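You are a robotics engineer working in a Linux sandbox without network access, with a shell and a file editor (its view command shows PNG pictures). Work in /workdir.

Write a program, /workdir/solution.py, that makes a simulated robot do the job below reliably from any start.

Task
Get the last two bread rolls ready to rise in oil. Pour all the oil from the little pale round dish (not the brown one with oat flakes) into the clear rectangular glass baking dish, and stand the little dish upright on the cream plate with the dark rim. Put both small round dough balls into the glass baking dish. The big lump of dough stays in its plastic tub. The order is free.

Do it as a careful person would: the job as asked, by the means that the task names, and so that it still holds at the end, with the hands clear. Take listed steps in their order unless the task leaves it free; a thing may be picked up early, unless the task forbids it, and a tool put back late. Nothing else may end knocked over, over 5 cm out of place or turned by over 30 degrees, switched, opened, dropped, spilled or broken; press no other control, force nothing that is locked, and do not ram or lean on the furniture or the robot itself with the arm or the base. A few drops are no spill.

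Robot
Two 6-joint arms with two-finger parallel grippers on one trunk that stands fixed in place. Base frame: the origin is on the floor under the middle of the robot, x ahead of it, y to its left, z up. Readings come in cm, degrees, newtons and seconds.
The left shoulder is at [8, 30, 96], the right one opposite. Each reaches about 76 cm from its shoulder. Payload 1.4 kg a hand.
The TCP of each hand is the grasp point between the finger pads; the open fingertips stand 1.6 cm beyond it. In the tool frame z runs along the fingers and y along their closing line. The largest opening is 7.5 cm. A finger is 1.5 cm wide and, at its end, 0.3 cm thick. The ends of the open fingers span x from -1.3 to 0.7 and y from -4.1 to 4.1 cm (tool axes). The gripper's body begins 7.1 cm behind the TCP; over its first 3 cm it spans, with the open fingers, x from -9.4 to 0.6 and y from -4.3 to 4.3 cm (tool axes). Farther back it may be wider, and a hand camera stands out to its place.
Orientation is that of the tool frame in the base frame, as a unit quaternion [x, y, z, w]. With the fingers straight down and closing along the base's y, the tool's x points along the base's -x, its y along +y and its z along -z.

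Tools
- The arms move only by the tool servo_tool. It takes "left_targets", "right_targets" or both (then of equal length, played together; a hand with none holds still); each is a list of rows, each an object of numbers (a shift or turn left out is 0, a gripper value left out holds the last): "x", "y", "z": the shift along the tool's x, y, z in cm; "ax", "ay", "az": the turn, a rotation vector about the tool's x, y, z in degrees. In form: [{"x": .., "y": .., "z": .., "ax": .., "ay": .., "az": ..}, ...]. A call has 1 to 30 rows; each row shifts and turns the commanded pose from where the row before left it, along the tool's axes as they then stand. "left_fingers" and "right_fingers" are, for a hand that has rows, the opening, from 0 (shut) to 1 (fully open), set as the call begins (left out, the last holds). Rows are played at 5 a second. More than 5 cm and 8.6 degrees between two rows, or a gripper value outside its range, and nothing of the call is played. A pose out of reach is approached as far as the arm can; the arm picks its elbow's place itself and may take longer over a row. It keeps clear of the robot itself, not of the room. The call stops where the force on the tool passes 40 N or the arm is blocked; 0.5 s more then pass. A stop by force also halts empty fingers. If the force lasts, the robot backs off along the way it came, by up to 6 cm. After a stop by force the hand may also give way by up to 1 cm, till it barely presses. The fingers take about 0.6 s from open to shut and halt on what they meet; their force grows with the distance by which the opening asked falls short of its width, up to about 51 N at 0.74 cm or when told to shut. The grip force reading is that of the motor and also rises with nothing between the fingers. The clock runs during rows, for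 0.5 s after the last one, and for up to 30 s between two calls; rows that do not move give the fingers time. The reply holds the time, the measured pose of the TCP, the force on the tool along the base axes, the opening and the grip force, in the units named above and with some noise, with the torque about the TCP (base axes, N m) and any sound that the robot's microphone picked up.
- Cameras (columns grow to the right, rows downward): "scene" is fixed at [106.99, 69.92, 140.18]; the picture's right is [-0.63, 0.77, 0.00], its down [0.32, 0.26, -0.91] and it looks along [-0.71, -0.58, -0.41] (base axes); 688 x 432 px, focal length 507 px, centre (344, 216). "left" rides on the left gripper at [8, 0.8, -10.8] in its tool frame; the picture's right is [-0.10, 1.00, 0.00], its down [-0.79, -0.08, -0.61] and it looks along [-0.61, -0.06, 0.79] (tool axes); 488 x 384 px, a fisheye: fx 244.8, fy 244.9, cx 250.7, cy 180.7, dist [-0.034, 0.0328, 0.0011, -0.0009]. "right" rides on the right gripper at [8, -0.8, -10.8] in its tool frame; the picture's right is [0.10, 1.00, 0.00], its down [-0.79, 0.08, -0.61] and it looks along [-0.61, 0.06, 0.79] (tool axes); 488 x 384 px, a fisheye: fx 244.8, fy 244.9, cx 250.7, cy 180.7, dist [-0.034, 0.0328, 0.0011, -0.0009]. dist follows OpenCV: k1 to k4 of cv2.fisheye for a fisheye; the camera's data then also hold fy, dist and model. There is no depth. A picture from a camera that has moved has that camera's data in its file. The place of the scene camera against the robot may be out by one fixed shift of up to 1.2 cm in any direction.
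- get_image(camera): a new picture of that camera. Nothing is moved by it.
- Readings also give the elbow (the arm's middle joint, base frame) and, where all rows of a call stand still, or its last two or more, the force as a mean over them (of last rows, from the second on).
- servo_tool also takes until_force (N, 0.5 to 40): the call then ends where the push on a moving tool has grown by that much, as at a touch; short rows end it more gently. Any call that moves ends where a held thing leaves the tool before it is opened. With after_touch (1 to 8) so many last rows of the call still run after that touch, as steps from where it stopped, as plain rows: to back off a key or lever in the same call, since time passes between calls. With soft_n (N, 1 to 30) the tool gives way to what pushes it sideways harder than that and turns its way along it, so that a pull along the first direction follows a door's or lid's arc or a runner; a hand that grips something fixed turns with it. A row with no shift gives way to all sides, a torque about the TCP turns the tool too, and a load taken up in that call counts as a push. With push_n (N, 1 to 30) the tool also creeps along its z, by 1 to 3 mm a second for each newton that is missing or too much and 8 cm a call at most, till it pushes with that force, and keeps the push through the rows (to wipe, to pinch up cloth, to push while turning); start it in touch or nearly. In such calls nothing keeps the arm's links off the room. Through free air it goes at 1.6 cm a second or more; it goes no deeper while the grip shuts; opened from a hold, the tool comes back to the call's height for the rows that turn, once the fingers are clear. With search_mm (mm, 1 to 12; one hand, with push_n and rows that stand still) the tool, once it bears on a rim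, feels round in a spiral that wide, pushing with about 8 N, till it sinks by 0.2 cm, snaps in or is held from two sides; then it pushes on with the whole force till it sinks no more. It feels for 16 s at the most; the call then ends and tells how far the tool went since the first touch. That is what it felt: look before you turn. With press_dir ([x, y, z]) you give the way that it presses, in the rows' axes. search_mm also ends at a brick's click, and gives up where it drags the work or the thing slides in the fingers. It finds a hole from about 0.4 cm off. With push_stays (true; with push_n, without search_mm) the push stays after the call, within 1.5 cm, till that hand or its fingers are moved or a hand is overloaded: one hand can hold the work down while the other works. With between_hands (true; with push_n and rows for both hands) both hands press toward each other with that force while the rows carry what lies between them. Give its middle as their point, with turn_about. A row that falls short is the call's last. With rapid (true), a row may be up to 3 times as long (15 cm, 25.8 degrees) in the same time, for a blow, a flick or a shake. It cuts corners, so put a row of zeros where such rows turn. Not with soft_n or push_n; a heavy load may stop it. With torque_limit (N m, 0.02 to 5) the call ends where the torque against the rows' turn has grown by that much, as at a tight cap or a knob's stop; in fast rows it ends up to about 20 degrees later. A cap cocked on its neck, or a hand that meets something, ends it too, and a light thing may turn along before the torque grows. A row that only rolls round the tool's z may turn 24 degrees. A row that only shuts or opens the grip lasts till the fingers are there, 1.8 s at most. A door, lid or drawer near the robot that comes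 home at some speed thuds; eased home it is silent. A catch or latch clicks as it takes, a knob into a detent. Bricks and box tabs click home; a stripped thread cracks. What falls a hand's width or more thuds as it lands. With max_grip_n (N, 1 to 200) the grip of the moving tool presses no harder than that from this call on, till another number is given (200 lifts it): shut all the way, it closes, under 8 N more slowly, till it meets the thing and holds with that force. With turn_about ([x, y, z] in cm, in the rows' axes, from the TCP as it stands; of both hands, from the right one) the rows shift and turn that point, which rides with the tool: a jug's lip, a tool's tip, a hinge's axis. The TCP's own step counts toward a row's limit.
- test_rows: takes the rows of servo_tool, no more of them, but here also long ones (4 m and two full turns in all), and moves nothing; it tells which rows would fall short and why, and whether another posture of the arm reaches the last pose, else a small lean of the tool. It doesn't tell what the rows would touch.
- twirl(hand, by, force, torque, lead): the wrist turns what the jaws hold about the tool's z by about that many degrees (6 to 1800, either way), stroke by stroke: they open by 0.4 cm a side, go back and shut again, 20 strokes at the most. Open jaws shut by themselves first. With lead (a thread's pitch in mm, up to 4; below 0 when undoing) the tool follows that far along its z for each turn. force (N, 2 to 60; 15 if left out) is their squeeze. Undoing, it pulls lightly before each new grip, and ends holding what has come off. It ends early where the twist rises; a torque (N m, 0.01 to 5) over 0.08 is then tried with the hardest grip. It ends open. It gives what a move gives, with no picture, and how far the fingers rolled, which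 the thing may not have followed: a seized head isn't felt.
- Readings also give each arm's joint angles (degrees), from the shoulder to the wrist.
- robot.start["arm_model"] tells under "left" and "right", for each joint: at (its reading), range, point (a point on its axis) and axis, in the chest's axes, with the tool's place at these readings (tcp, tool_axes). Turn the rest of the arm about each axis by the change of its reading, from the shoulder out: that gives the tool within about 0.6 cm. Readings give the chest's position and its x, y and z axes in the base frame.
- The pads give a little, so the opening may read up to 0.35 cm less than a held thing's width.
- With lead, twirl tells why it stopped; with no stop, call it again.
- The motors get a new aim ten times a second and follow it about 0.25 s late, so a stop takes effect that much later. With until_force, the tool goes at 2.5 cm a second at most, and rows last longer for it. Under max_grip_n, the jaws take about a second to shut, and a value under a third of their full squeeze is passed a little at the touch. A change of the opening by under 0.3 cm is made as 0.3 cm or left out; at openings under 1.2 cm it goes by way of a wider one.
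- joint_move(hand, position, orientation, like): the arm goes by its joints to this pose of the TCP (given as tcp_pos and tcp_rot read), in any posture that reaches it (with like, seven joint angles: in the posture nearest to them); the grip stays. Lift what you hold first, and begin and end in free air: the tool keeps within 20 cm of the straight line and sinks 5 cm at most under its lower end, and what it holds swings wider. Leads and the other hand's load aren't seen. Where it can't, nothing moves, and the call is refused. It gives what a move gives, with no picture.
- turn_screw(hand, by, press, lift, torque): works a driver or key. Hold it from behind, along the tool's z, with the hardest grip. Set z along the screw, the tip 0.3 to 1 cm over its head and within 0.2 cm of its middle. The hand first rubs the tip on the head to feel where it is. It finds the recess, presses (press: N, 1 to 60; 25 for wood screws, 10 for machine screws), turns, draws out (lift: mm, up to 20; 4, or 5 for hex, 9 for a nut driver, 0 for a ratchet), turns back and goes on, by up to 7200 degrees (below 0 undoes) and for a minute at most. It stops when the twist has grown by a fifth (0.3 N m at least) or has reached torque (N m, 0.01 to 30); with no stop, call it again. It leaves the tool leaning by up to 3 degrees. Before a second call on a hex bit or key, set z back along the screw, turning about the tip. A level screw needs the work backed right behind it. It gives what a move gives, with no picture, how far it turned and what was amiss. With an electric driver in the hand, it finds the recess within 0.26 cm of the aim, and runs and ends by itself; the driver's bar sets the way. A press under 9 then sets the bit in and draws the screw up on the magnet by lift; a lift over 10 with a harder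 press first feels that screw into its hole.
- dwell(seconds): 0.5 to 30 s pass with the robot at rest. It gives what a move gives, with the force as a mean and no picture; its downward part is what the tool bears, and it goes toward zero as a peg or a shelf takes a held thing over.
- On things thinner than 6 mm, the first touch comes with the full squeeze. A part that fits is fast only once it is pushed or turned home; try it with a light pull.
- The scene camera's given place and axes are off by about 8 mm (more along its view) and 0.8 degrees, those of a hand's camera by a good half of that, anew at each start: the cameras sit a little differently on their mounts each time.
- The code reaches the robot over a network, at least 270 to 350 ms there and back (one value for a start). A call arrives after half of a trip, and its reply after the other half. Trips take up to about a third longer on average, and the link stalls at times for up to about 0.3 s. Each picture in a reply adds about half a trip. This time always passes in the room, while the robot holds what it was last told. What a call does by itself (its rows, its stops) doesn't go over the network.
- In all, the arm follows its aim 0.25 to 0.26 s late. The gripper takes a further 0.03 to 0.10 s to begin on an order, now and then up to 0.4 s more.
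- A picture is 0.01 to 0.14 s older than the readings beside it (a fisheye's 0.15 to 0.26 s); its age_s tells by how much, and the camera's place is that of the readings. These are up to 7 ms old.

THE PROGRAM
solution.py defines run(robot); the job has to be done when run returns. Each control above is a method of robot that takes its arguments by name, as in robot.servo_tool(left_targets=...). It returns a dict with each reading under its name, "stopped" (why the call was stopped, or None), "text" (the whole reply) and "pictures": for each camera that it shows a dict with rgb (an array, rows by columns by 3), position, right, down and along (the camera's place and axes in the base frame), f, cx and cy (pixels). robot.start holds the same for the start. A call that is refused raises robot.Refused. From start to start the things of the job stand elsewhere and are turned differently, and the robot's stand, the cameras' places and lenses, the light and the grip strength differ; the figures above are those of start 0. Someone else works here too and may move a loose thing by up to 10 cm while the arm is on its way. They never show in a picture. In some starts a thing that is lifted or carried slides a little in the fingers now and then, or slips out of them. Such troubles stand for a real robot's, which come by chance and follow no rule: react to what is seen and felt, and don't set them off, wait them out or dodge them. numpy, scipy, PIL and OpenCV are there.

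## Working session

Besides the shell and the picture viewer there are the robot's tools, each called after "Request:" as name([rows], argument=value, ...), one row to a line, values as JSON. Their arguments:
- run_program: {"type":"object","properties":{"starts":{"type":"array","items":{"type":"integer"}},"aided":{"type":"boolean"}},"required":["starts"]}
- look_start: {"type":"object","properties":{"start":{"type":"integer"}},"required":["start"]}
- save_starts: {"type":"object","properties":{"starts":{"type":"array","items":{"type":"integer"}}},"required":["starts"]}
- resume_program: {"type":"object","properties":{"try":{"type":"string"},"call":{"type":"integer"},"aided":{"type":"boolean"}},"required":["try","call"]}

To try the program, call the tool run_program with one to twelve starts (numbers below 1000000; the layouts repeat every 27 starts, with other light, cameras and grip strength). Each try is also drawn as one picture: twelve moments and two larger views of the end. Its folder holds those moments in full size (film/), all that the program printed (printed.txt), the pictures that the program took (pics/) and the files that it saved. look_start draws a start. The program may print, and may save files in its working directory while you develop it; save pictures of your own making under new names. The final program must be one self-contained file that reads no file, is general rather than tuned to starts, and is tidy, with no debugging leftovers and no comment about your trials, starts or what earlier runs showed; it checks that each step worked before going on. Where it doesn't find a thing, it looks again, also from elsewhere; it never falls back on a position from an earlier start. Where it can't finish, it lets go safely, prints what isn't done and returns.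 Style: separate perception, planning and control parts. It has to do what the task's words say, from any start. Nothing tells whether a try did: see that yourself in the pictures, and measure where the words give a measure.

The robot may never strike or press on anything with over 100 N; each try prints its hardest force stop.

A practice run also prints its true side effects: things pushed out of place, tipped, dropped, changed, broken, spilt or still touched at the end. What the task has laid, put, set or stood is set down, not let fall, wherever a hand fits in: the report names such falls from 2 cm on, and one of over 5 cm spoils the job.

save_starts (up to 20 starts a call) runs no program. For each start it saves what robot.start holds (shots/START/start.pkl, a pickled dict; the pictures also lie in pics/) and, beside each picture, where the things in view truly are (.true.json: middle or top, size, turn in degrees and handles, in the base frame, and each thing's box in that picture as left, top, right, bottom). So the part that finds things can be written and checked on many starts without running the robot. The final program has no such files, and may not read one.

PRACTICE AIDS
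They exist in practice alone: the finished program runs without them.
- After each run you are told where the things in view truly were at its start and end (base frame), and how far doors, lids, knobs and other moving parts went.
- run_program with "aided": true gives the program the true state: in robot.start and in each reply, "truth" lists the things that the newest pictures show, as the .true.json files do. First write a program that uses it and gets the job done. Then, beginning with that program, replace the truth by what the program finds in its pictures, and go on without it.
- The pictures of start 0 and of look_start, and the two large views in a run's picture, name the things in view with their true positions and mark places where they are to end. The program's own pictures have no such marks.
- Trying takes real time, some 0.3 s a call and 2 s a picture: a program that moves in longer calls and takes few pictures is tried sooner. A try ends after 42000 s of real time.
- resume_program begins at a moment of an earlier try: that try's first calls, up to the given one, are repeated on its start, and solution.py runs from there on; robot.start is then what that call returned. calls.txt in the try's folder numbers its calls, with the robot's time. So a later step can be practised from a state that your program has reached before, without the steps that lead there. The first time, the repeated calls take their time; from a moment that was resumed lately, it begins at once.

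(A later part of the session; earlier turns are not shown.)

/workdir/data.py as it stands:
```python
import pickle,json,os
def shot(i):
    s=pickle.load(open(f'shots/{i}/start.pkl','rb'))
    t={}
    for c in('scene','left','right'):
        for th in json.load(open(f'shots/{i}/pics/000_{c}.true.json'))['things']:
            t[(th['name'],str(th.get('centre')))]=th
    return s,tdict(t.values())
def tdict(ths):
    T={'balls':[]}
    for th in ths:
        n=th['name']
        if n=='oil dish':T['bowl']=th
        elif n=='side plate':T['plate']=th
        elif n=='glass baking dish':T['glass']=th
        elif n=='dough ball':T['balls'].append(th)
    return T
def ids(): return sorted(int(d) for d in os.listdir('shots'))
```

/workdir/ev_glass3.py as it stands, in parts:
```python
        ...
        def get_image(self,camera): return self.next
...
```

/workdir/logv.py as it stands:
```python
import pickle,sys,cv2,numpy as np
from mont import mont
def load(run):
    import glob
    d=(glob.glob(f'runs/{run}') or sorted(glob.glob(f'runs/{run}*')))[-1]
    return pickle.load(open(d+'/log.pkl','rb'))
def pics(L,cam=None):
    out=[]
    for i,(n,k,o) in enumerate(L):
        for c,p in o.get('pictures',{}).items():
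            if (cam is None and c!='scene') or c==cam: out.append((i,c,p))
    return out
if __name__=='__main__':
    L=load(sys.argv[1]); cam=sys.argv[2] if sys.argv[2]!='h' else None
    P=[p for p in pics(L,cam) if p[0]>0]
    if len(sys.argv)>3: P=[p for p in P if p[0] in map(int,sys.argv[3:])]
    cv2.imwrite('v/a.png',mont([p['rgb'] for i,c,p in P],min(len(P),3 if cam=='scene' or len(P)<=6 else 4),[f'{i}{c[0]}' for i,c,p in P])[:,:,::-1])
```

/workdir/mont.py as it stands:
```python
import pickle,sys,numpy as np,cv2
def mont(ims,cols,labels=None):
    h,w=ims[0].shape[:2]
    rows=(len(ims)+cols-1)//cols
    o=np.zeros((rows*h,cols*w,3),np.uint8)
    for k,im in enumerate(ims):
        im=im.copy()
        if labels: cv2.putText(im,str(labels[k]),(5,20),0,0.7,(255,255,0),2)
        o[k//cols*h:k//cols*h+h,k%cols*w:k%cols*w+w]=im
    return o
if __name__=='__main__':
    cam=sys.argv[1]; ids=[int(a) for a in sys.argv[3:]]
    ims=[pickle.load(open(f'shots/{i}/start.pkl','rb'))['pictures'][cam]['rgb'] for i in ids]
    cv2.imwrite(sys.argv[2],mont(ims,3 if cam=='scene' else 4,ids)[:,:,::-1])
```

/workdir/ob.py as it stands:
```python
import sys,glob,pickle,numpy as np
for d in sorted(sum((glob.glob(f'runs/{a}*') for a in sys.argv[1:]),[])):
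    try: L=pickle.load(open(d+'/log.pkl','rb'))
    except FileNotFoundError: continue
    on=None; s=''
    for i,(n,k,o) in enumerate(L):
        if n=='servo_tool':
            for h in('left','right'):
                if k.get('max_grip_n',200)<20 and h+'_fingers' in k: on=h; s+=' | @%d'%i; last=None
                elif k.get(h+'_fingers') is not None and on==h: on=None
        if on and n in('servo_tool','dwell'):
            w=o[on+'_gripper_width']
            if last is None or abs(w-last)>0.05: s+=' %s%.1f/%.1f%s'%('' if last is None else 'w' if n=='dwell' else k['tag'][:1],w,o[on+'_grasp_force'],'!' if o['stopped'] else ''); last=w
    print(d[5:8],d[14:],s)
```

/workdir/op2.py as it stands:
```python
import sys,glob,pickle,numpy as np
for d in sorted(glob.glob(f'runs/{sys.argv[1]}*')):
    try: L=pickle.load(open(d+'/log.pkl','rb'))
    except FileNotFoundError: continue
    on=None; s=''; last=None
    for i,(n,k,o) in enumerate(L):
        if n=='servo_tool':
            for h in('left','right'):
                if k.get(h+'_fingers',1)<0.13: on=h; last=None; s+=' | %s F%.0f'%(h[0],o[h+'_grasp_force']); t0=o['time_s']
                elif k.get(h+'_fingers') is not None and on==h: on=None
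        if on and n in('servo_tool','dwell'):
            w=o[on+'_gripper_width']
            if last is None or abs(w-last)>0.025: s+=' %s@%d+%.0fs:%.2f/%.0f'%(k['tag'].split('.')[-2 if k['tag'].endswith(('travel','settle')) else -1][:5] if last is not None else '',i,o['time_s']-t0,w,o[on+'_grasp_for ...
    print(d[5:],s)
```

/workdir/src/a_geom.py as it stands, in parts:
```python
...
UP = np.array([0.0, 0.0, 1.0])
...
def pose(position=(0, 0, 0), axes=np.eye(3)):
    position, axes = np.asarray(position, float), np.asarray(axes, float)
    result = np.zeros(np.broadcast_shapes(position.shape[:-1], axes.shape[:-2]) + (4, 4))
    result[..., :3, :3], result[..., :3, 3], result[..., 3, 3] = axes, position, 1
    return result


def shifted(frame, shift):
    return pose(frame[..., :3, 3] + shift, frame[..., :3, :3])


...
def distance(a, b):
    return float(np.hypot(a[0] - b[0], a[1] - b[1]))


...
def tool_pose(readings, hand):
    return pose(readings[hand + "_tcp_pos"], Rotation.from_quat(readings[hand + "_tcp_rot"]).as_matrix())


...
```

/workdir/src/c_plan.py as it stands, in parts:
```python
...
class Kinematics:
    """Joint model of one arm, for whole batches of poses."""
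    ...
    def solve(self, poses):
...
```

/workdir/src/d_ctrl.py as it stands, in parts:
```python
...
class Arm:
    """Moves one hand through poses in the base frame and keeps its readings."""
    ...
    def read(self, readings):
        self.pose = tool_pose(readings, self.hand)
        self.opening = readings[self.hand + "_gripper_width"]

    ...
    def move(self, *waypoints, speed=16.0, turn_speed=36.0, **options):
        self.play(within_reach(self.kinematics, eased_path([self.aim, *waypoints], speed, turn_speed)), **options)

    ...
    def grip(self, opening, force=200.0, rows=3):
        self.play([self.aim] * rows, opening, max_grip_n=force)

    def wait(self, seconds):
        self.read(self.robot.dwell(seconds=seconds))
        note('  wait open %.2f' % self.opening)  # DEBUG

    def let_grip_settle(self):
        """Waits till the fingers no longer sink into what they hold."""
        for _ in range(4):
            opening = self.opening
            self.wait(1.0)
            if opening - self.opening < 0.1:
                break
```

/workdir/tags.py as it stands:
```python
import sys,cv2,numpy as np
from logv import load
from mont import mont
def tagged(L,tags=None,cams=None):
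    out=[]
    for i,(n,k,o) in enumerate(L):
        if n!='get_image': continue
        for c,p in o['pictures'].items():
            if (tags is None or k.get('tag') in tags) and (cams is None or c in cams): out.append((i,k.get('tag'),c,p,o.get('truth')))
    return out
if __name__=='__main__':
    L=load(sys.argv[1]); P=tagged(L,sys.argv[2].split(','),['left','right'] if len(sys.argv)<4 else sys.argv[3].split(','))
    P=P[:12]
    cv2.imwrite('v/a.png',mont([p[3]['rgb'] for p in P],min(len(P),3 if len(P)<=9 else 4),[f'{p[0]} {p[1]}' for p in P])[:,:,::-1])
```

View /workdir/v/b.png

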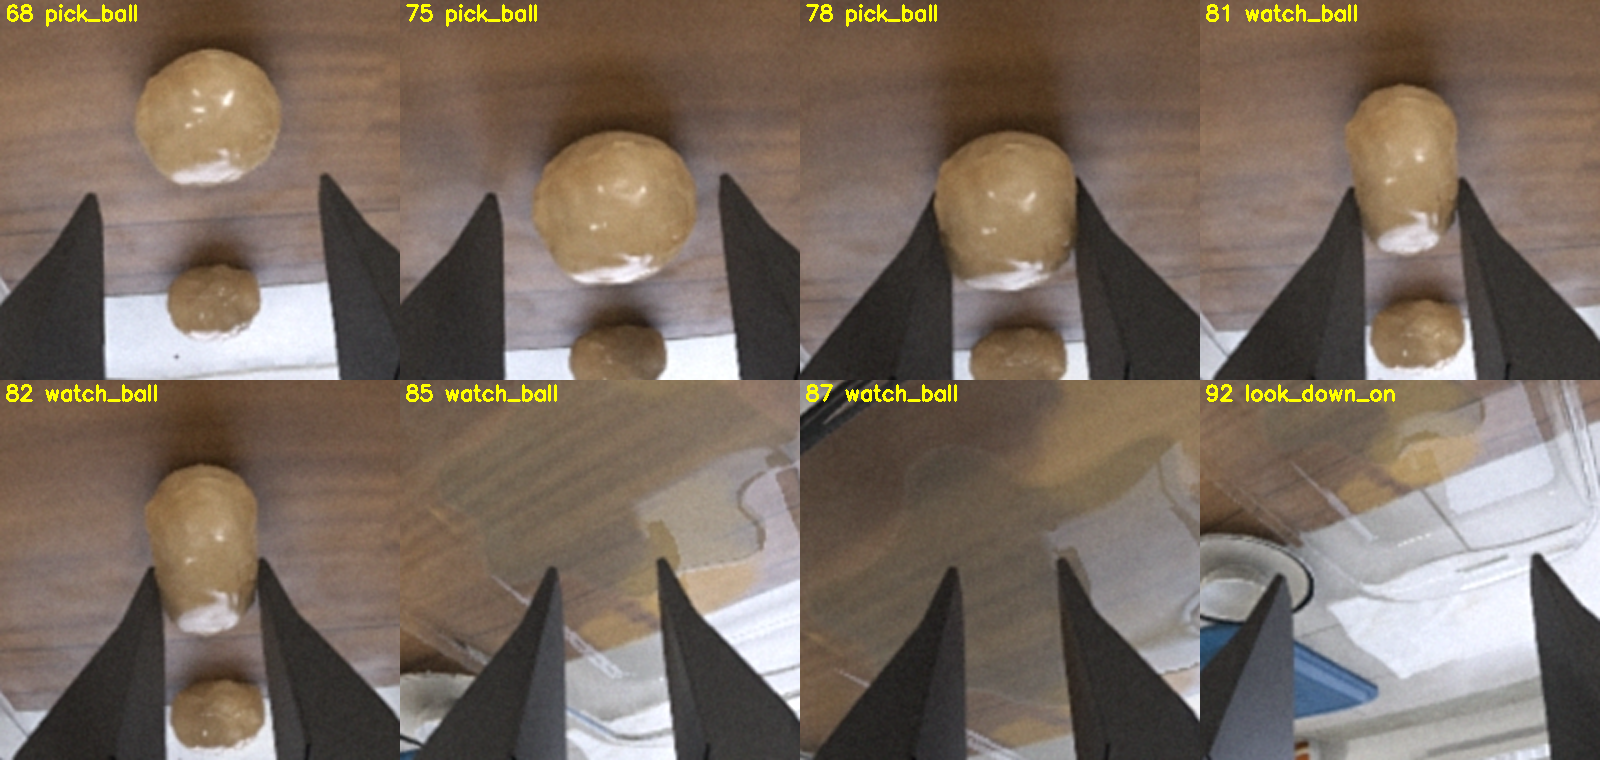

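```bash
cd /workdir; ls runs | cut -c1-3 | uniq -c | tr '\n' ' '; for r in runs/005* runs/006* runs/007* runs/016* runs/017*; do echo == $r; head -c 2500 $r/printed.txt; done
```

```text
      1 003       1 004       1 005       1 006       8 007       1 008       1 009       1 010       1 011       2 012       4 013       6 014       6 015       1 016       1 017      12 018       3 019       6 020       1 021       1 022      10 023       6 024       1 025       8 026      12 027       1 028       1 029       1 030       1 031       1 032       1 033      10 034       3 035      12 036 == runs/005_start4
dict_keys(['stopped', 'text', 'time_s', 'left_tcp_pos', 'left_tcp_rot', 'left_wrist_force', 'left_moment', 'left_gripper_width', 'left_grasp_force', 'left_joint angles', 'left_elbow', 'right_tcp_pos', 'right_tcp_rot', 'right_wrist_force', 'right_moment', 'right_gripper_width', 'right_grasp_force', 'right_joint angles', 'right_elbow', "left joints allow a turn about the tool's z of", 'chest position', 'chest axes', 'truth', 'pictures', 'arm_model'])
close 5.1 104.2 z 91.82 open 5.1 grip 0.1 None [([48.0, 35.9, 91.5], 93.3, 4.8)]
  lift 106.3 z 92.95 open 5.1 grip 0.0 None [([48.0, 35.9, 91.5], 93.3, 4.8)]
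  dwell 115.2 z 93.05 open 5.1 grip 0.0 None [([48.0, 35.9, 91.5], 93.3, 4.8)]
  down 117.9 z 92.19 open 5.1 grip 0.1 None [([48.0, 35.9, 91.5], 93.3, 4.8)]
close 4.7 119.6 z 92.09 open 4.71 grip 0.1 None [([48.0, 35.9, 91.5], 93.3, 4.7)]
  lift 121.7 z 93.0 open 4.71 grip 0.1 None [([48.0, 35.9, 91.5], 93.3, 4.7)]
  dwell 130.6 z 93.06 open 4.71 grip 0.0 None [([48.0, 35.9, 91.5], 93.3, 4.7)]
  down 133.3 z 92.28 open 4.71 grip 0.1 None [([48.0, 35.8, 91.5], 93.3, 4.6)]
close 4.4 135.0 z 92.13 open 4.41 grip 0.4 None [([48.0, 35.8, 91.5], 93.3, 3.9)]
  lift 137.2 z 92.87 open 4.39 grip 0.0 None [([47.2, 35.7, 91.5], 93.4, 4.5)]
  dwell 146.0 z 92.98 open 4.39 grip 0.0 None [([47.2, 35.7, 91.5], 93.4, 4.5)]
  down 148.8 z 92.29 open 4.41 grip 0.0 None [([47.6, 35.8, 91.4], 93.3, 3.9)]
close 4.1 150.7 z 92.3 open 4.02 grip 1.4 None [([47.6, 35.8, 91.5], 93.3, 3.9)]
  lift 152.8 z 92.83 open 4.0 grip 0.6 None [([46.7, 35.6, 91.7], 93.5, 3.8)]
  dwell 161.7 z 92.92 open 4.0 grip 0.5 None [([46.7, 35.6, 91.6], 93.4, 3.8)]
  down 164.4 z 92.43 open 4.0 grip 0.6 None [([47.6, 35.7, 91.5], 93.3, 3.8)]
close 3.8 166.2 z 92.38 open 3.73 grip 0.4 None [([47.6, 35.8, 91.5], 93.3, 3.4)]
  lift 168.4 z 92.82 open 3.72 grip 0.7 None [([46.8, 35.6, 91.7], 93.5, 3.4)]
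  dwell 177.3 z 92.96 open 3.72 grip 0.7 None [([46.8, 35.6, 91.7], 93.5, 3.3)]
  down 180.0 z 92.44 open 3.72 grip 0.5 None [([47.6, 35.7, 91.5], 93.3, 3.7)]
close 3.5 181.9 z 92.39 open 3.45 grip 1.2 None [([47.7, 35.8, 91.5], 93.3, 3.4)]
  lift 184.0 z 92.82 open 3.43 grip 1.0 None [([46.7, 35.6, 91.7], 93.6, 3.3)]
  dwell 192.9 z 92.89 open 3.43 grip 0.2 None [([46.8, 35.6, 91.7], 93.6, 3.3)]
  down 195.6 z 92.46 open 3.45 grip 0.9 None [([47.6, 35.7, 91.5], 93.3, 3.3)]
open 197.4 z 92.19 open 7.44 grip 0.0 None [([47.5, 35.7, 91.5], 93.3, 3.3)]
== runs/006_start4
dict_keys(['stopped', 'text', 'time_s', 'left_tcp_pos', 'left_tcp_rot', 'left_wrist_force', 'left_moment', 'left_gripper_width', 'left_grasp_force', 'left_joint angles', 'left_elbow', 'right_tcp_pos', 'right_tcp_rot', 'right_wrist_force', 'right_moment', 'right_gripper_width', 'right_grasp_force', 'right_joint angles', 'right_elbow', "left joints allow a turn about the tool's z of", 'chest position', 'chest axes', 'truth', 'pictures', 'arm_model'])
close 4.3 104.2 z 91.86 open 4.32 grip 0.8 None [([48.0, 35.9, 91.5], 93.3, 3.8)]
  lift 107.2 z 96.05 open 4.3 grip 0.2 None [([47.9, 35.9, 95.4], 97.2, 3.9)]
  dwell 123.0 z 96.17 open 4.3 grip 0.1 None [([48.0, 35.9, 95.4], 97.2, 3.9)]
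  down 126.5 z 92.01 open 4.3 grip 0.2 None [([47.9, 35.9, 91.5], 93.4, 3.8)]
close 4.0 128.5 z 91.95 open 3.93 grip 0.8 None [([47.9, 35.9, 91.5], 93.4, 3.8)]
  lift 131.3 z 96.04 open 3.91 grip 0.1 None [([47.9, 35.9, 95.4], 97.3, 3.8)]
  dwell 147.3 z 96.13 open 3.91 grip 1.1 None [([48.0, 35.9, 95.5], 97.3, 3.7)]
  down 150.7 z 91.98 open 3.91 grip 0.5 None [([48.0, 35.9, 91.5], 93.4, 3.8)]
close 3.7 152.6 z 91.91 open 3.63 grip 1.0 None [([48.0, 35.9, 91.5], 93.4, 3.7)]
  lift 155.5 z 95.92 open 3.61 grip 0.3 None [([47.9, 35.8, 95.4], 97.3, 3.7)]
  dwell 171.5 z 96.05 open 3.61 grip 0.5 None [([48.0, 35.9, 95.5], 97.3, 3.7)]
  down 175.0 z 91.92 open 3.63 grip 0.8 None [([47.9, 35.8, 91.5], 93.4, 3.8)]
close 3.4 176.8 z 91.91 open 3.35 grip 0.6 None [([47.9, 35.9, 91.6], 93.5, 3.3)]
  lift 179.8 z 95.89 open 3.34 grip 0.3 None [([47.9, 35.8, 95.4], 97.3, 3.3)]
  dwell 195.7 z 96.01 open 3.34 grip 0.9 None [([47.9, 35.9, 95.5], 97.4, 3.3)]
  down 199.2 z 91.94 open 3.34 grip 0.8 None [([47.9, 35.9, 91.6], 93.4, 3.3)]
open 201.1 z 91.94 open 7.47 grip 0.0 None [([47.9, 35.9, 91.6], 93.4, 3.7)]
== runs/007_start0
== runs/007_start10
== runs/007_start14
== runs/007_start17
== runs/007_start19
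== runs/007_start2
== runs/007_start22
== runs/007_start3
== runs/016_start44
start t214.5 w6.76 F0.1   ball in tool [ 0.16 -0.56  1.84] top 1.9
grip t222.1 w3.90 F1.0   ball in tool [-0.06 -0.19  1.76] top 1.9
lift t229.6 w3.51 F0.7   ball in tool [ 0.2  -0.28  2.13] top 2.0
shake 0.8 t237.4 w3.51 F0.6   ball in tool [ 0.24 -0.28  2.18] top 1.9
  ! stopped in row 8 (left hand): the held thing left the tool; 
shake 1.6 t244.3 w2.83 F1.1   ball in tool [ 0.26 -0.27  2.38] top 2.1
shake 2.4 t252.2 w2.83 F0.6   ball in tool [0.49 0.03 2.41] top 2.2
left t263.0 w6.55 F0.0   ball in tool [4.27 0.06 5.68] top 2.0
== runs/017_start44
start t214.5 w6.76 F0.1   ball in tool [ 0.16 -0.56  1.84] top 1.9
grip t223.1 w2.99 F1.4   ball in tool [-0.09 -0.22  1.84] top 1.9
  ! stopped in row 1 (left hand): the held thing left the tool; 
lift t228.9 w2.99 F1.0   ball in tool [-0.05 -0.15  1.85] top 1.9
shake 0.8 t236.7 w2.99 F1.0   ball in tool [ 0.11 -0.2   2.04] top 2.0
shake 1.6 t244.6 w2.99 F1.0   ball in tool [ 0.16 -0.19  2.08] top 2.0
shake 2.4 t252.4 w2.99 F0.9   ball in tool [ 0.15 -0.06  2.09] top 2.0
left t263.4 w6.47 F0.1   ball in tool [ 4.03 -0.03  5.48] top 1.9
```

View /workdir/v/a.png

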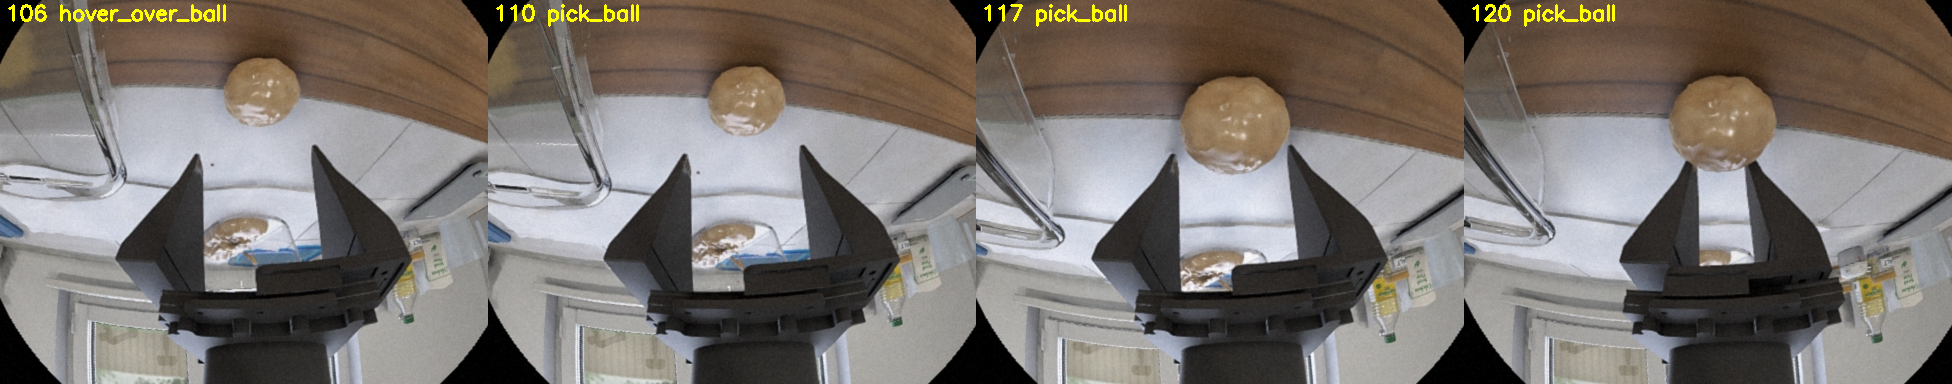

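```bash
cd /workdir; cat osc.py; cat dev.py | head -40; cat > t14.py <<'E'
from dev import *
L=pickle.load(open('runs/036_start41016/log.pkl','rb'))
K=S.Kinematics(L[0][2],'left') if 'S' in globals() else Kinematics(L[0][2],'left')
for i in range(101,124):
    n,k,o=L[i]
    if 'left_joint angles' in o:
        p=tool_pose(o,'left'); j,e=K.solve(p[None])
        print(i,n,k.get('tag'),o['time_s'],o['left_tcp_pos'],o['left_joint angles'],j[0].round(0))
E
python t14.py
```

```text
import glob,pickle,sys,numpy as np
# per ball pick: elbow angle and the spread of the lag during the approach
for d in sorted(sum((glob.glob(f'runs/{a}*') for a in sys.argv[1:]),[])):
    L=pickle.load(open(d+'/log.pkl','rb')); import solution as S
    aim={h:S.tool_pose(L[0][2],h) for h in S.HANDS}; picks=[]; cur=None
    for i,(n,k,o) in enumerate(L[1:],1):
        if n!='servo_tool': continue
        h='left' if 'left_targets' in k else 'right'
        for r in k[h+'_targets']: aim[h]=aim[h]@S.pose([r['x'],r['y'],r['z']],S.rot([r['ax'],r['ay'],r['az']]))
        P=S.tool_pose(o,h)
        if o['stopped']: aim[h]=P
        if 'hover_over_ball' in k['stack']: cur=[]; picks.append(cur)
        if k.get('max_grip_n',200)<20: cur=None
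        if cur is not None: cur.append((o[h+'_joint angles'][3],P[2,3]-aim[h][2,3],o[h+'_wrist_force'][0],S.rotvec(P[:3,:3]@aim[h][:3,:3].T)[1]))
    print(d[5:8],d[14:],' | '.join('elb %.0f-%.0f dz %.1f..%.1f F %.0f tilt %.1f'%(min(c[0] for c in p),max(c[0] for c in p),min(c[1] for c in p[:4]),max(c[1] for c in p[:4]),max(abs(c[2]) for c in p),np.ptp([c[3] for c in p])) for p in picks if p))
import numpy as np,cv2,glob,pickle,sys
np.set_printoptions(precision=2,suppress=True,linewidth=200)
from logv import load
from tags import tagged
from mont import mont
from data import tdict,shot
def build(*names):
    g={}
    import sys,types
    m=types.ModuleType('sol'); sys.modules['sol']=m
    exec('\n'.join(open(f'src/{n}.py').read() for n in names),m.__dict__)
    return m
def frames(pat,tags=None,cams=None):
    """yields dict per picture with the last readings"""
    for d in sorted(glob.glob(f'runs/{pat}')):
        try: L=pickle.load(open(d+'/log.pkl','rb'))
        except FileNotFoundError: continue
        last=L[0][2]; T={'balls':[]}
        for i,(n,k,o) in enumerate(L):
            if n in('servo_tool','dwell','joint_move'): last=o
            if n!='get_image': continue
            t=tdict(o.get('truth') or [])
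            T=dict(T,**{a:b for a,b in t.items() if a!='balls' or len(b)==2})
            for c,p in o['pictures'].items():
                if (tags is None or k.get('tag') in tags) and (cams is None or c in cams):
                    yield dict(run=d[5:],i=i,tag=k.get('tag'),cam=c,pic=p,T=T,read=last,name=d.split('start')[1]+' '+str(k.get('tag'))+' '+c[0])
def tcp(S,f,hand=None):
    from scipy.spatial.transform import Rotation
    h=hand or f['cam']
    return S.pose(f['read'][h+'_tcp_pos'],Rotation.from_quat(f['read'][h+'_tcp_rot']).as_matrix())
def dots(im,uv,sc=1,col=(0,255,0),off=(0,0)):
    for a,b in (uv-off+0.5)*sc-0.5:
        cv2.line(im,tuple(np.round(a*16).astype(int).tolist()),tuple(np.round((a+(b-a)*0.6)*16).astype(int).tolist()),col,1,cv2.LINE_AA,4)
def crop(rgb,uvs,size=150,sc=3,cols=((0,255,0),(255,0,0),(0,255,255))):
    c=uvs[0].reshape(-1,2); c=(c.min(0)+c.max(0))/2
    o=np.round(c-size/2).astype(int)
    im=cv2.warpAffine(rgb,np.float32([[sc,0,-o[0]*sc+(sc-1)/2],[0,sc,-o[1]*sc+(sc-1)/2]]),(int(size*sc),int(size*sc)),flags=cv2.INTER_CUBIC)
    for uv,col in zip(uvs,cols): dots(im,uv,sc,col,o)
    return im
def show(ims,cols,labels=None,name='a'): cv2.imwrite(f'v/{name}.png',mont(ims,cols,labels)[:,:,::-1])Traceback (most recent call last):
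  File "/workdir/t14.py", line 3, in <module>
    K=S.Kinematics(L[0][2],'left') if 'S' in globals() else Kinematics(L[0][2],'left')
                                                            ^^^^^^^^^^
NameError: name 'Kinematics' is not defined
```

```bash
cd /workdir; cat > t14.py <<'E'
from dev import *
import solution as S
L=pickle.load(open('runs/036_start%s/log.pkl'%sys.argv[1],'rb'))
K=S.Kinematics(L[0][2],'left')
print(K.limits, K.points)
for i in range(int(sys.argv[2]),int(sys.argv[3])):
    n,k,o=L[i]
    if 'left_joint angles' in o:
        p=S.tool_pose(o,'left'); j,e=K.solve(p[None])
        print(i,n,k.get('tag'),o['time_s'],o['left_tcp_pos'],o['left_joint angles'],j[0].round(0))
E
python t14.py 41016 101 124; grep -n "dough" runs/036_start41016/calls.txt | head -3
```

```text
[[-148.  173.]
 [ -88.  118.]
 [  20.  175.]
 [ -88.   88.]
 [   2.  178.]
 [-118.  118.]] [[  6.01  30.02  91.91]
 [  7.62  31.2   96.  ]
 [  8.11  31.56 122.39]
 [ 28.03  46.16 127.52]
 [ 31.3   48.56 120.17]
 [ 28.15  46.26 116.59]]
102 servo_tool look_down_on.travel 206.4 [47.41, 39.57, 108.65] [-13.1, 29.2, 0.0, 42.8, 83.0, 89.5, -0.7] [-13.  29.  43.  83.  90.  -1.]
105 servo_tool hover_over_ball.travel 210.9 [57.49, 40.89, 98.4] [-12.0, 51.0, 0.0, 31.1, 71.7, 90.0, 0.8] [-12.  51.  31.  71.  90.   1.]
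108 servo_tool pick_ball.settle 215.1 [57.23, 41.22, 97.72] [-12.4, 52.0, 0.0, 30.6, 72.5, 90.1, 0.5] [-12.  52.  30.  73.  90.   1.]
109 servo_tool pick_ball.settle 217.2 [58.26, 41.59, 99.76] [-12.5, 54.2, 0.0, 22.4, 74.7, 90.2, 0.4] [-12.  54.  22.  75.  90.   0.]
111 servo_tool touch_down.settle 221.0 [57.48, 41.89, 93.02] [-12.9, 57.8, 0.0, 29.8, 71.9, 90.3, 0.0] [-13.  58.  30.  72.  90.   0.]
112 servo_tool pick_ball.touch_down 223.0 [58.44, 42.09, 93.41] [-12.9, 58.8, 0.0, 27.5, 71.2, 90.2, -0.3] [-13.  59.  27.  72.  90.  -0.]
113 servo_tool pick_ball.touch_down 224.5 [58.51, 42.11, 93.26] [-13.0, 60.4, 0.0, 24.6, 72.7, 89.8, -0.2] [-13.  61.  24.  73.  90.  -0.]
114 servo_tool pick_ball.touch_down 226.3 [57.56, 41.88, 91.26] [-13.0, 59.6, 0.0, 30.3, 71.1, 89.7, -0.2] [-13.  60.  30.  71.  90.  -0.]
115 servo_tool pick_ball.touch_down 228.1 [58.73, 41.89, 92.82] [-12.8, 59.3, 0.0, 27.9, 70.2, 89.8, -0.1] [-13.  59.  29.  70.  90.  -0.]
116 servo_tool pick_ball.touch_down 229.7 [59.03, 42.01, 91.92] [-12.8, 58.9, 0.0, 30.9, 67.3, 89.9, 0.0] [-13.  59.  30.  68.  90.  -0.]
118 servo_tool pick_ball.grip 234.0 [59.38, 42.13, 93.07] [-12.9, 57.9, 0.0, 30.5, 66.9, 89.8, 0.3] [-13.  58.  30.  67.  90.   0.]
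119 dwell let_grip_settle.wait 235.9 [59.39, 42.13, 93.08] [-12.9, 57.9, 0.0, 30.5, 66.9, 89.8, 0.3] [-13.  58.  30.  67.  90.   0.]
121 servo_tool do_balls.pick_ball 238.8 [59.13, 42.05, 92.97] [-12.8, 61.0, 0.0, 24.4, 71.3, 90.0, 0.3] [-13.  61.  25.  71.  90.   0.]
122 dwell let_grip_settle.wait 240.7 [59.31, 42.08, 93.39] [-12.8, 60.3, 0.0, 24.8, 70.7, 90.0, 0.3] [-13.  60.  25.  71.  90.   0.]
```

```bash
cd /workdir; cat rs.py; cat mkexp.sh mk.sh mkoil.sh; python op2.py 036_start41020 036_start41014 | cut -c1-250; sed -n 72,82p runs/036_start41020/calls.txt | cut -c1-200; python ob.py 018 019 020 023 024 026 027 | grep '!'; python ob.py 018 019 020 023 024 026 027 | tr -cd '@' | wc -c
```

```text
# rs.py RUNPREFIX : short summary of runs
import sys,glob,re,pickle,numpy as np
from data import tdict
for d in sorted(glob.glob(f'runs/{sys.argv[1]}*'),key=lambda s:(s[:8],int(s.split('start')[1]))):
    try: txt=open(d+'/dbg.txt').read().split('\n')
    except FileNotFoundError: continue
    L=pickle.load(open(d+'/log.pkl','rb'))
    t=[o['time_s'] for n,k,o in L if 'time_s' in o][-1]
    carry=[];depth=[]
    for l in txt:
        m=re.search(r'oil d \[(.*?)\]( tilt (\d+))?',l)
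        if m and 'watch_bowl' in l: carry.append('%.1f/%s'%(float(m[1].split(',')[2]),m[3] or 0))
        if l.startswith('depth'): depth.append(l[6:])
    print(d[5:],'t=%.0f'%t,'| bowl z/tilt',' '.join(carry),'| depth',' '.join(depth))
    print('    ',' '.join(l[:60] for l in txt if l.startswith(('oil tint','pour '))),'| dough',' '.join('%.0f/%.0f'%tuple(map(float,l.split()[3:5])) for l in txt if l.startswith('dough in')))
    for l in txt:
        if l.startswith(('MISHAP','Traceback')) or 'heard' in l: print('     !',l[:60] if 'heard' not in l else l[:14]+l[l.index('heard'):])
#!/bin/bash
cd /workdir; cat src/a_geom.py src/b0_view.py src/b1_find.py src/c_plan.py src/d_ctrl.py > solution.py; echo "STOP,FORCE=$1,$2" >> solution.py; cat exp3.py >> solution.py
#!/bin/bash
cd /workdir
if [ "$1" = final ]; then cat src/a_geom.py src/b0_view.py src/b1_find.py src/c_plan.py src/d_ctrl.py src/e_job.py | grep -v '# DEBUG$' > solution.py
else cat src/a_geom.py src/b0_view.py src/b1_find.py src/c_plan.py src/d_ctrl.py src/e_job.py src/z_dev.py > solution.py; fi
python -c "import solution" && wc -l solution.py
#!/bin/bash
# dev build, oil only, with overrides
cd /workdir; ./mk.sh >/dev/null; printf '%s\n' "$@" "Job.do_balls = lambda self: None" >> solution.py; python -c "import solution"
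036_start41020  | r F55 @22+0s:1.00/55
72 138.7 s servo_tool
73 140.2 s servo_tool
74 141.8 s servo_tool
75 142.1 s get_image
76 145.7 s servo_tool
77 147.6 s dwell
78 147.9 s get_image
79 151.4 s servo_tool
80 152.8 s dwell
81 153.1 s get_image
82 153.7 s get_image
020 25  | @23 1.1/20.1 p1.0/6.3 d0.0/41.5!
020 31  | @22 1.1/4.3 p1.0/22.1 p1.6/8.9 p0.0/32.5!
020 61  | @21 1.0/6.2 d0.0/42.0! | @62 1.2/6.0 p1.1/22.6
56
```

```bash
cd /workdir; cat > exp7.py <<'E'
def note(*a): pass
def run(robot):
    arm = Arm(robot, 'left')
    def rep(tag):
        o = robot.get_image(camera='left')
        t = min((t for t in o['truth'] if t['name']=='dough ball'), key=lambda t: distance(t['centre'], arm.pose[:,3]), default=None)
        r = robot.dwell(seconds=0.5); arm.read(r)
        print(tag, 't%.1f z%.2f w%.2f F%.1f' % (r['time_s'], arm.pose[2,3], arm.opening, r['left_grasp_force']), t and {k: t[k] for k in t if k not in ('name','box')})
    def go(d, speed, **k):
        try: arm.move(shifted(arm.aim, d), speed=speed, **k)
        except Mishap as e: print('  !', str(e)[:70])
    rep('start')
    arm.grip(LIMIT, 1.0)
    if FIX is not None:
        print('first', arm.opening)
        arm.grip(arm.opening - FIX, 5.0, rows=2)
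    else: arm.let_grip_settle()
    rep('grip')
    go(2*UP, 3.0); rep('lift'); 
    go(6*UP, 12.0); rep('high')
    go([0,-8,0], 12.0); go([0,8,0], 12.0); rep('carried')
    arm.wait(10.0); rep('waited')
    go(-7.7*UP, 8.0); rep('down'); arm.grip(6.0, rows=2); go(5*UP, 8.0); rep('left')
E
cat > mk7.sh <<'E'
#!/bin/bash
cd /workdir; cat src/a_geom.py src/b0_view.py src/b1_find.py src/c_plan.py src/d_ctrl.py > solution.py; echo "LIMIT,FIX=$1,$2" >> solution.py; cat exp7.py >> solution.py
E
chmod +x mk7.sh; ./mk7.sh 2.0 None
```

```text
(no output)
```

Request:
resume_program(try="036_start41020", call=75, aided=true)

```text
start 41020: the program ran to its end; ended at 188 s after 26 calls; force stops 0; side effects: none; picture: runs/037_start41020/film.png
truly, at the start (base frame, cm): oil dish middle [40.5, -10.7, 91.5], turned 40.0 degrees; glass baking dish middle [52.5, 14.8, 92.7], turned 178.0 degrees; side plate middle [62.0, -10.0, 90.9], turned -90.0 degrees; dough ball middle [60.9, 36.1, 91.5]; glass dish top [52.5, 14.8, 90.5], turned 178.0 degrees; dough ball middle [48.0, 35.9, 91.5]; right bench cupboard drawer middle [60.0, -35.0, 77.9], slid to 0.0 (shut 0.0, open 47.5); middle bench cupboard drawer middle [60.0, 25.0, 77.9], slid to 0.0 (shut 0.0, open 47.5)
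truly, at the end (base frame, cm): oil dish middle [62.4, -9.7, 91.9], turned 21.0 degrees; glass baking dish middle [52.5, 14.8, 92.7], turned 178.0 degrees; side plate middle [62.0, -10.0, 90.9], turned -90.0 degrees; dough ball middle [60.9, 36.1, 91.5]; glass dish top [52.5, 14.8, 90.5], turned 178.0 degrees; dough ball middle [47.9, 35.5, 91.6]; middle bench cupboard drawer middle [60.0, 25.0, 77.9], slid to 0.0 (shut 0.0, open 47.5); kitchen scale tare button middle [66.7, 73.6, 91.9], slid to -0.0 (shut 0.0, open 0.2); terry towel middle [88.1, 21.2, 90.3], its own corners [[77.1, 53.8, 90.7], [73.5, -6.0, 90.5], [100.4, -10.3, 90.6], [104.1, 49.4, 90.3]], 100% lying open; plastic dough tub middle [91.8, 38.3, 96.3], turned 163.0 degrees
truly, parts that move: right bench cupboard drawer slides from 0 (shut) to 475 (open) mm: 0 at the start, 0 to 0 on the way, 0 at the end; middle bench cupboard drawer slides from 0 (shut) to 475 (open) mm: 0 at the start, 0 to 0 on the way, 0 at the end; kitchen scale tare button slides from 0 (shut) to 2 (open) mm: -0 at the start, -0 to -0 on the way, -0 at the end
start t144.1 z92.20 w6.80 F0.1 {'centre': [48.0, 35.9, 91.5], 'corners': [[50.3, 35.8, 91.1], [47.9, 38.3, 91.1], [45.6, 36.0, 91.2], [47.9, 33.5, 91.1]], 'top_z': 93.3}
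grip t151.7 z92.09 w3.66 F0.6 {'centre': [48.0, 35.7, 91.6], 'corners': [[49.9, 34.5, 91.1], [49.8, 37.3, 91.6], [45.7, 36.7, 91.4], [46.7, 33.9, 91.1]], 'top_z': 93.5}
lift t155.8 z93.59 w3.66 F0.4 {'centre': [48.0, 35.7, 92.9], 'corners': [[49.8, 34.5, 92.5], [49.7, 37.3, 93.0], [45.7, 36.6, 92.7], [46.7, 33.9, 92.6]], 'top_z': 94.8}
high t159.4 z99.91 w3.64 F0.7 {'centre': [47.9, 35.7, 99.3], 'corners': [[49.8, 34.5, 98.8], [49.7, 37.2, 99.3], [45.6, 36.6, 99.0], [46.6, 33.9, 98.9]], 'top_z': 101.1}
carried t165.8 z100.15 w3.64 F1.1 {'centre': [48.1, 35.4, 99.5], 'corners': [[49.9, 34.2, 99.0], [49.8, 37.0, 99.5], [45.8, 36.4, 99.3], [46.8, 33.7, 99.1]], 'top_z': 101.4}
waited t178.4 z100.17 w3.64 F0.0 {'centre': [48.1, 35.4, 99.5], 'corners': [[49.9, 34.2, 99.1], [49.8, 37.0, 99.6], [45.8, 36.4, 99.3], [46.8, 33.7, 99.2]], 'top_z': 101.4}
down t182.8 z92.19 w3.66 F0.3 {'centre': [48.0, 35.5, 91.6], 'corners': [[49.8, 34.3, 91.1], [49.7, 37.0, 91.6], [45.7, 36.5, 91.4], [46.7, 33.7, 91.2]], 'top_z': 93.5}
left t188.1 z96.80 w6.05 F0.1 {'centre': [47.9, 35.5, 91.6], 'corners': [[49.8, 34.2, 91.1], [49.2, 37.4, 91.1], [45.7, 36.5, 91.3], [46.6, 33.7, 91.2]], 'top_z': 93.4}
```

```bash
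cd /workdir; ./mk7.sh 3.0 None; sed -i "s/^    rep('grip')$/    robot.get_image(camera='left')/; s/^    rep('start')$//" solution.py
```

```text
(no output)
```

Request:
resume_program(try="036_start41020", call=75, aided=true)

```text
start 41020: the program ran to its end; ended at 185 s after 23 calls; force stops 0; side effects: none; picture: runs/038_start41020/film.png
truly, at the start (base frame, cm): oil dish middle [40.5, -10.7, 91.5], turned 40.0 degrees; glass baking dish middle [52.5, 14.8, 92.7], turned 178.0 degrees; side plate middle [62.0, -10.0, 90.9], turned -90.0 degrees; dough ball middle [60.9, 36.1, 91.5]; glass dish top [52.5, 14.8, 90.5], turned 178.0 degrees; dough ball middle [48.0, 35.9, 91.5]; right bench cupboard drawer middle [60.0, -35.0, 77.9], slid to 0.0 (shut 0.0, open 47.5); middle bench cupboard drawer middle [60.0, 25.0, 77.9], slid to 0.0 (shut 0.0, open 47.5)
truly, at the end (base frame, cm): oil dish middle [62.4, -9.7, 91.9], turned 21.0 degrees; glass baking dish middle [52.5, 14.8, 92.7], turned 178.0 degrees; side plate middle [62.0, -10.0, 90.9], turned -90.0 degrees; dough ball middle [60.9, 36.1, 91.5]; glass dish top [52.5, 14.8, 90.5], turned 178.0 degrees; dough ball middle [48.0, 35.5, 91.6]; middle bench cupboard drawer middle [60.0, 25.0, 77.9], slid to 0.0 (shut 0.0, open 47.5); kitchen scale tare button middle [66.7, 73.6, 91.9], slid to -0.0 (shut 0.0, open 0.2); terry towel middle [88.1, 21.2, 90.3], its own corners [[77.1, 53.8, 90.7], [73.5, -6.0, 90.5], [100.4, -10.3, 90.6], [104.1, 49.4, 90.3]], 100% lying open; plastic dough tub middle [91.8, 38.3, 96.3], turned 163.0 degrees
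truly, parts that move: right bench cupboard drawer slides from 0 (shut) to 475 (open) mm: 0 at the start, 0 to 0 on the way, 0 at the end; middle bench cupboard drawer slides from 0 (shut) to 475 (open) mm: 0 at the start, 0 to 0 on the way, 0 at the end; kitchen scale tare button slides from 0 (shut) to 2 (open) mm: -0 at the start, -0 to -0 on the way, -0 at the end
lift t152.1 z93.64 w3.45 F1.1 {'centre': [48.1, 35.7, 93.0], 'corners': [[49.9, 34.5, 92.5], [49.8, 37.2, 93.0], [45.7, 36.6, 92.8], [46.1, 34.6, 92.6]], 'top_z': 94.9}
high t155.8 z99.87 w3.45 F0.1 {'centre': [48.0, 35.7, 99.2], 'corners': [[49.8, 34.5, 98.8], [49.7, 37.2, 99.3], [45.6, 36.6, 99.0], [46.0, 34.6, 98.8]], 'top_z': 101.1}
carried t162.1 z100.08 w3.45 F0.6 {'centre': [48.0, 35.4, 99.4], 'corners': [[49.9, 34.2, 99.0], [49.8, 36.9, 99.5], [45.7, 36.3, 99.2], [46.1, 34.3, 99.0]], 'top_z': 101.3}
waited t174.8 z100.11 w3.45 F1.3 {'centre': [48.1, 35.4, 99.5], 'corners': [[49.9, 34.3, 99.0], [49.8, 37.0, 99.5], [45.7, 36.4, 99.2], [46.1, 34.3, 99.1]], 'top_z': 101.3}
down t179.2 z92.14 w3.45 F0.9 {'centre': [48.0, 35.5, 91.6], 'corners': [[49.9, 34.3, 91.1], [49.8, 37.1, 91.6], [45.6, 36.5, 91.4], [46.0, 34.4, 91.2]], 'top_z': 93.5}
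left t184.5 z96.73 w6.05 F0.0 {'centre': [48.0, 35.5, 91.6], 'corners': [[49.8, 34.3, 91.1], [49.7, 37.1, 91.6], [45.6, 36.5, 91.4], [46.7, 33.7, 91.2]], 'top_z': 93.4}
```

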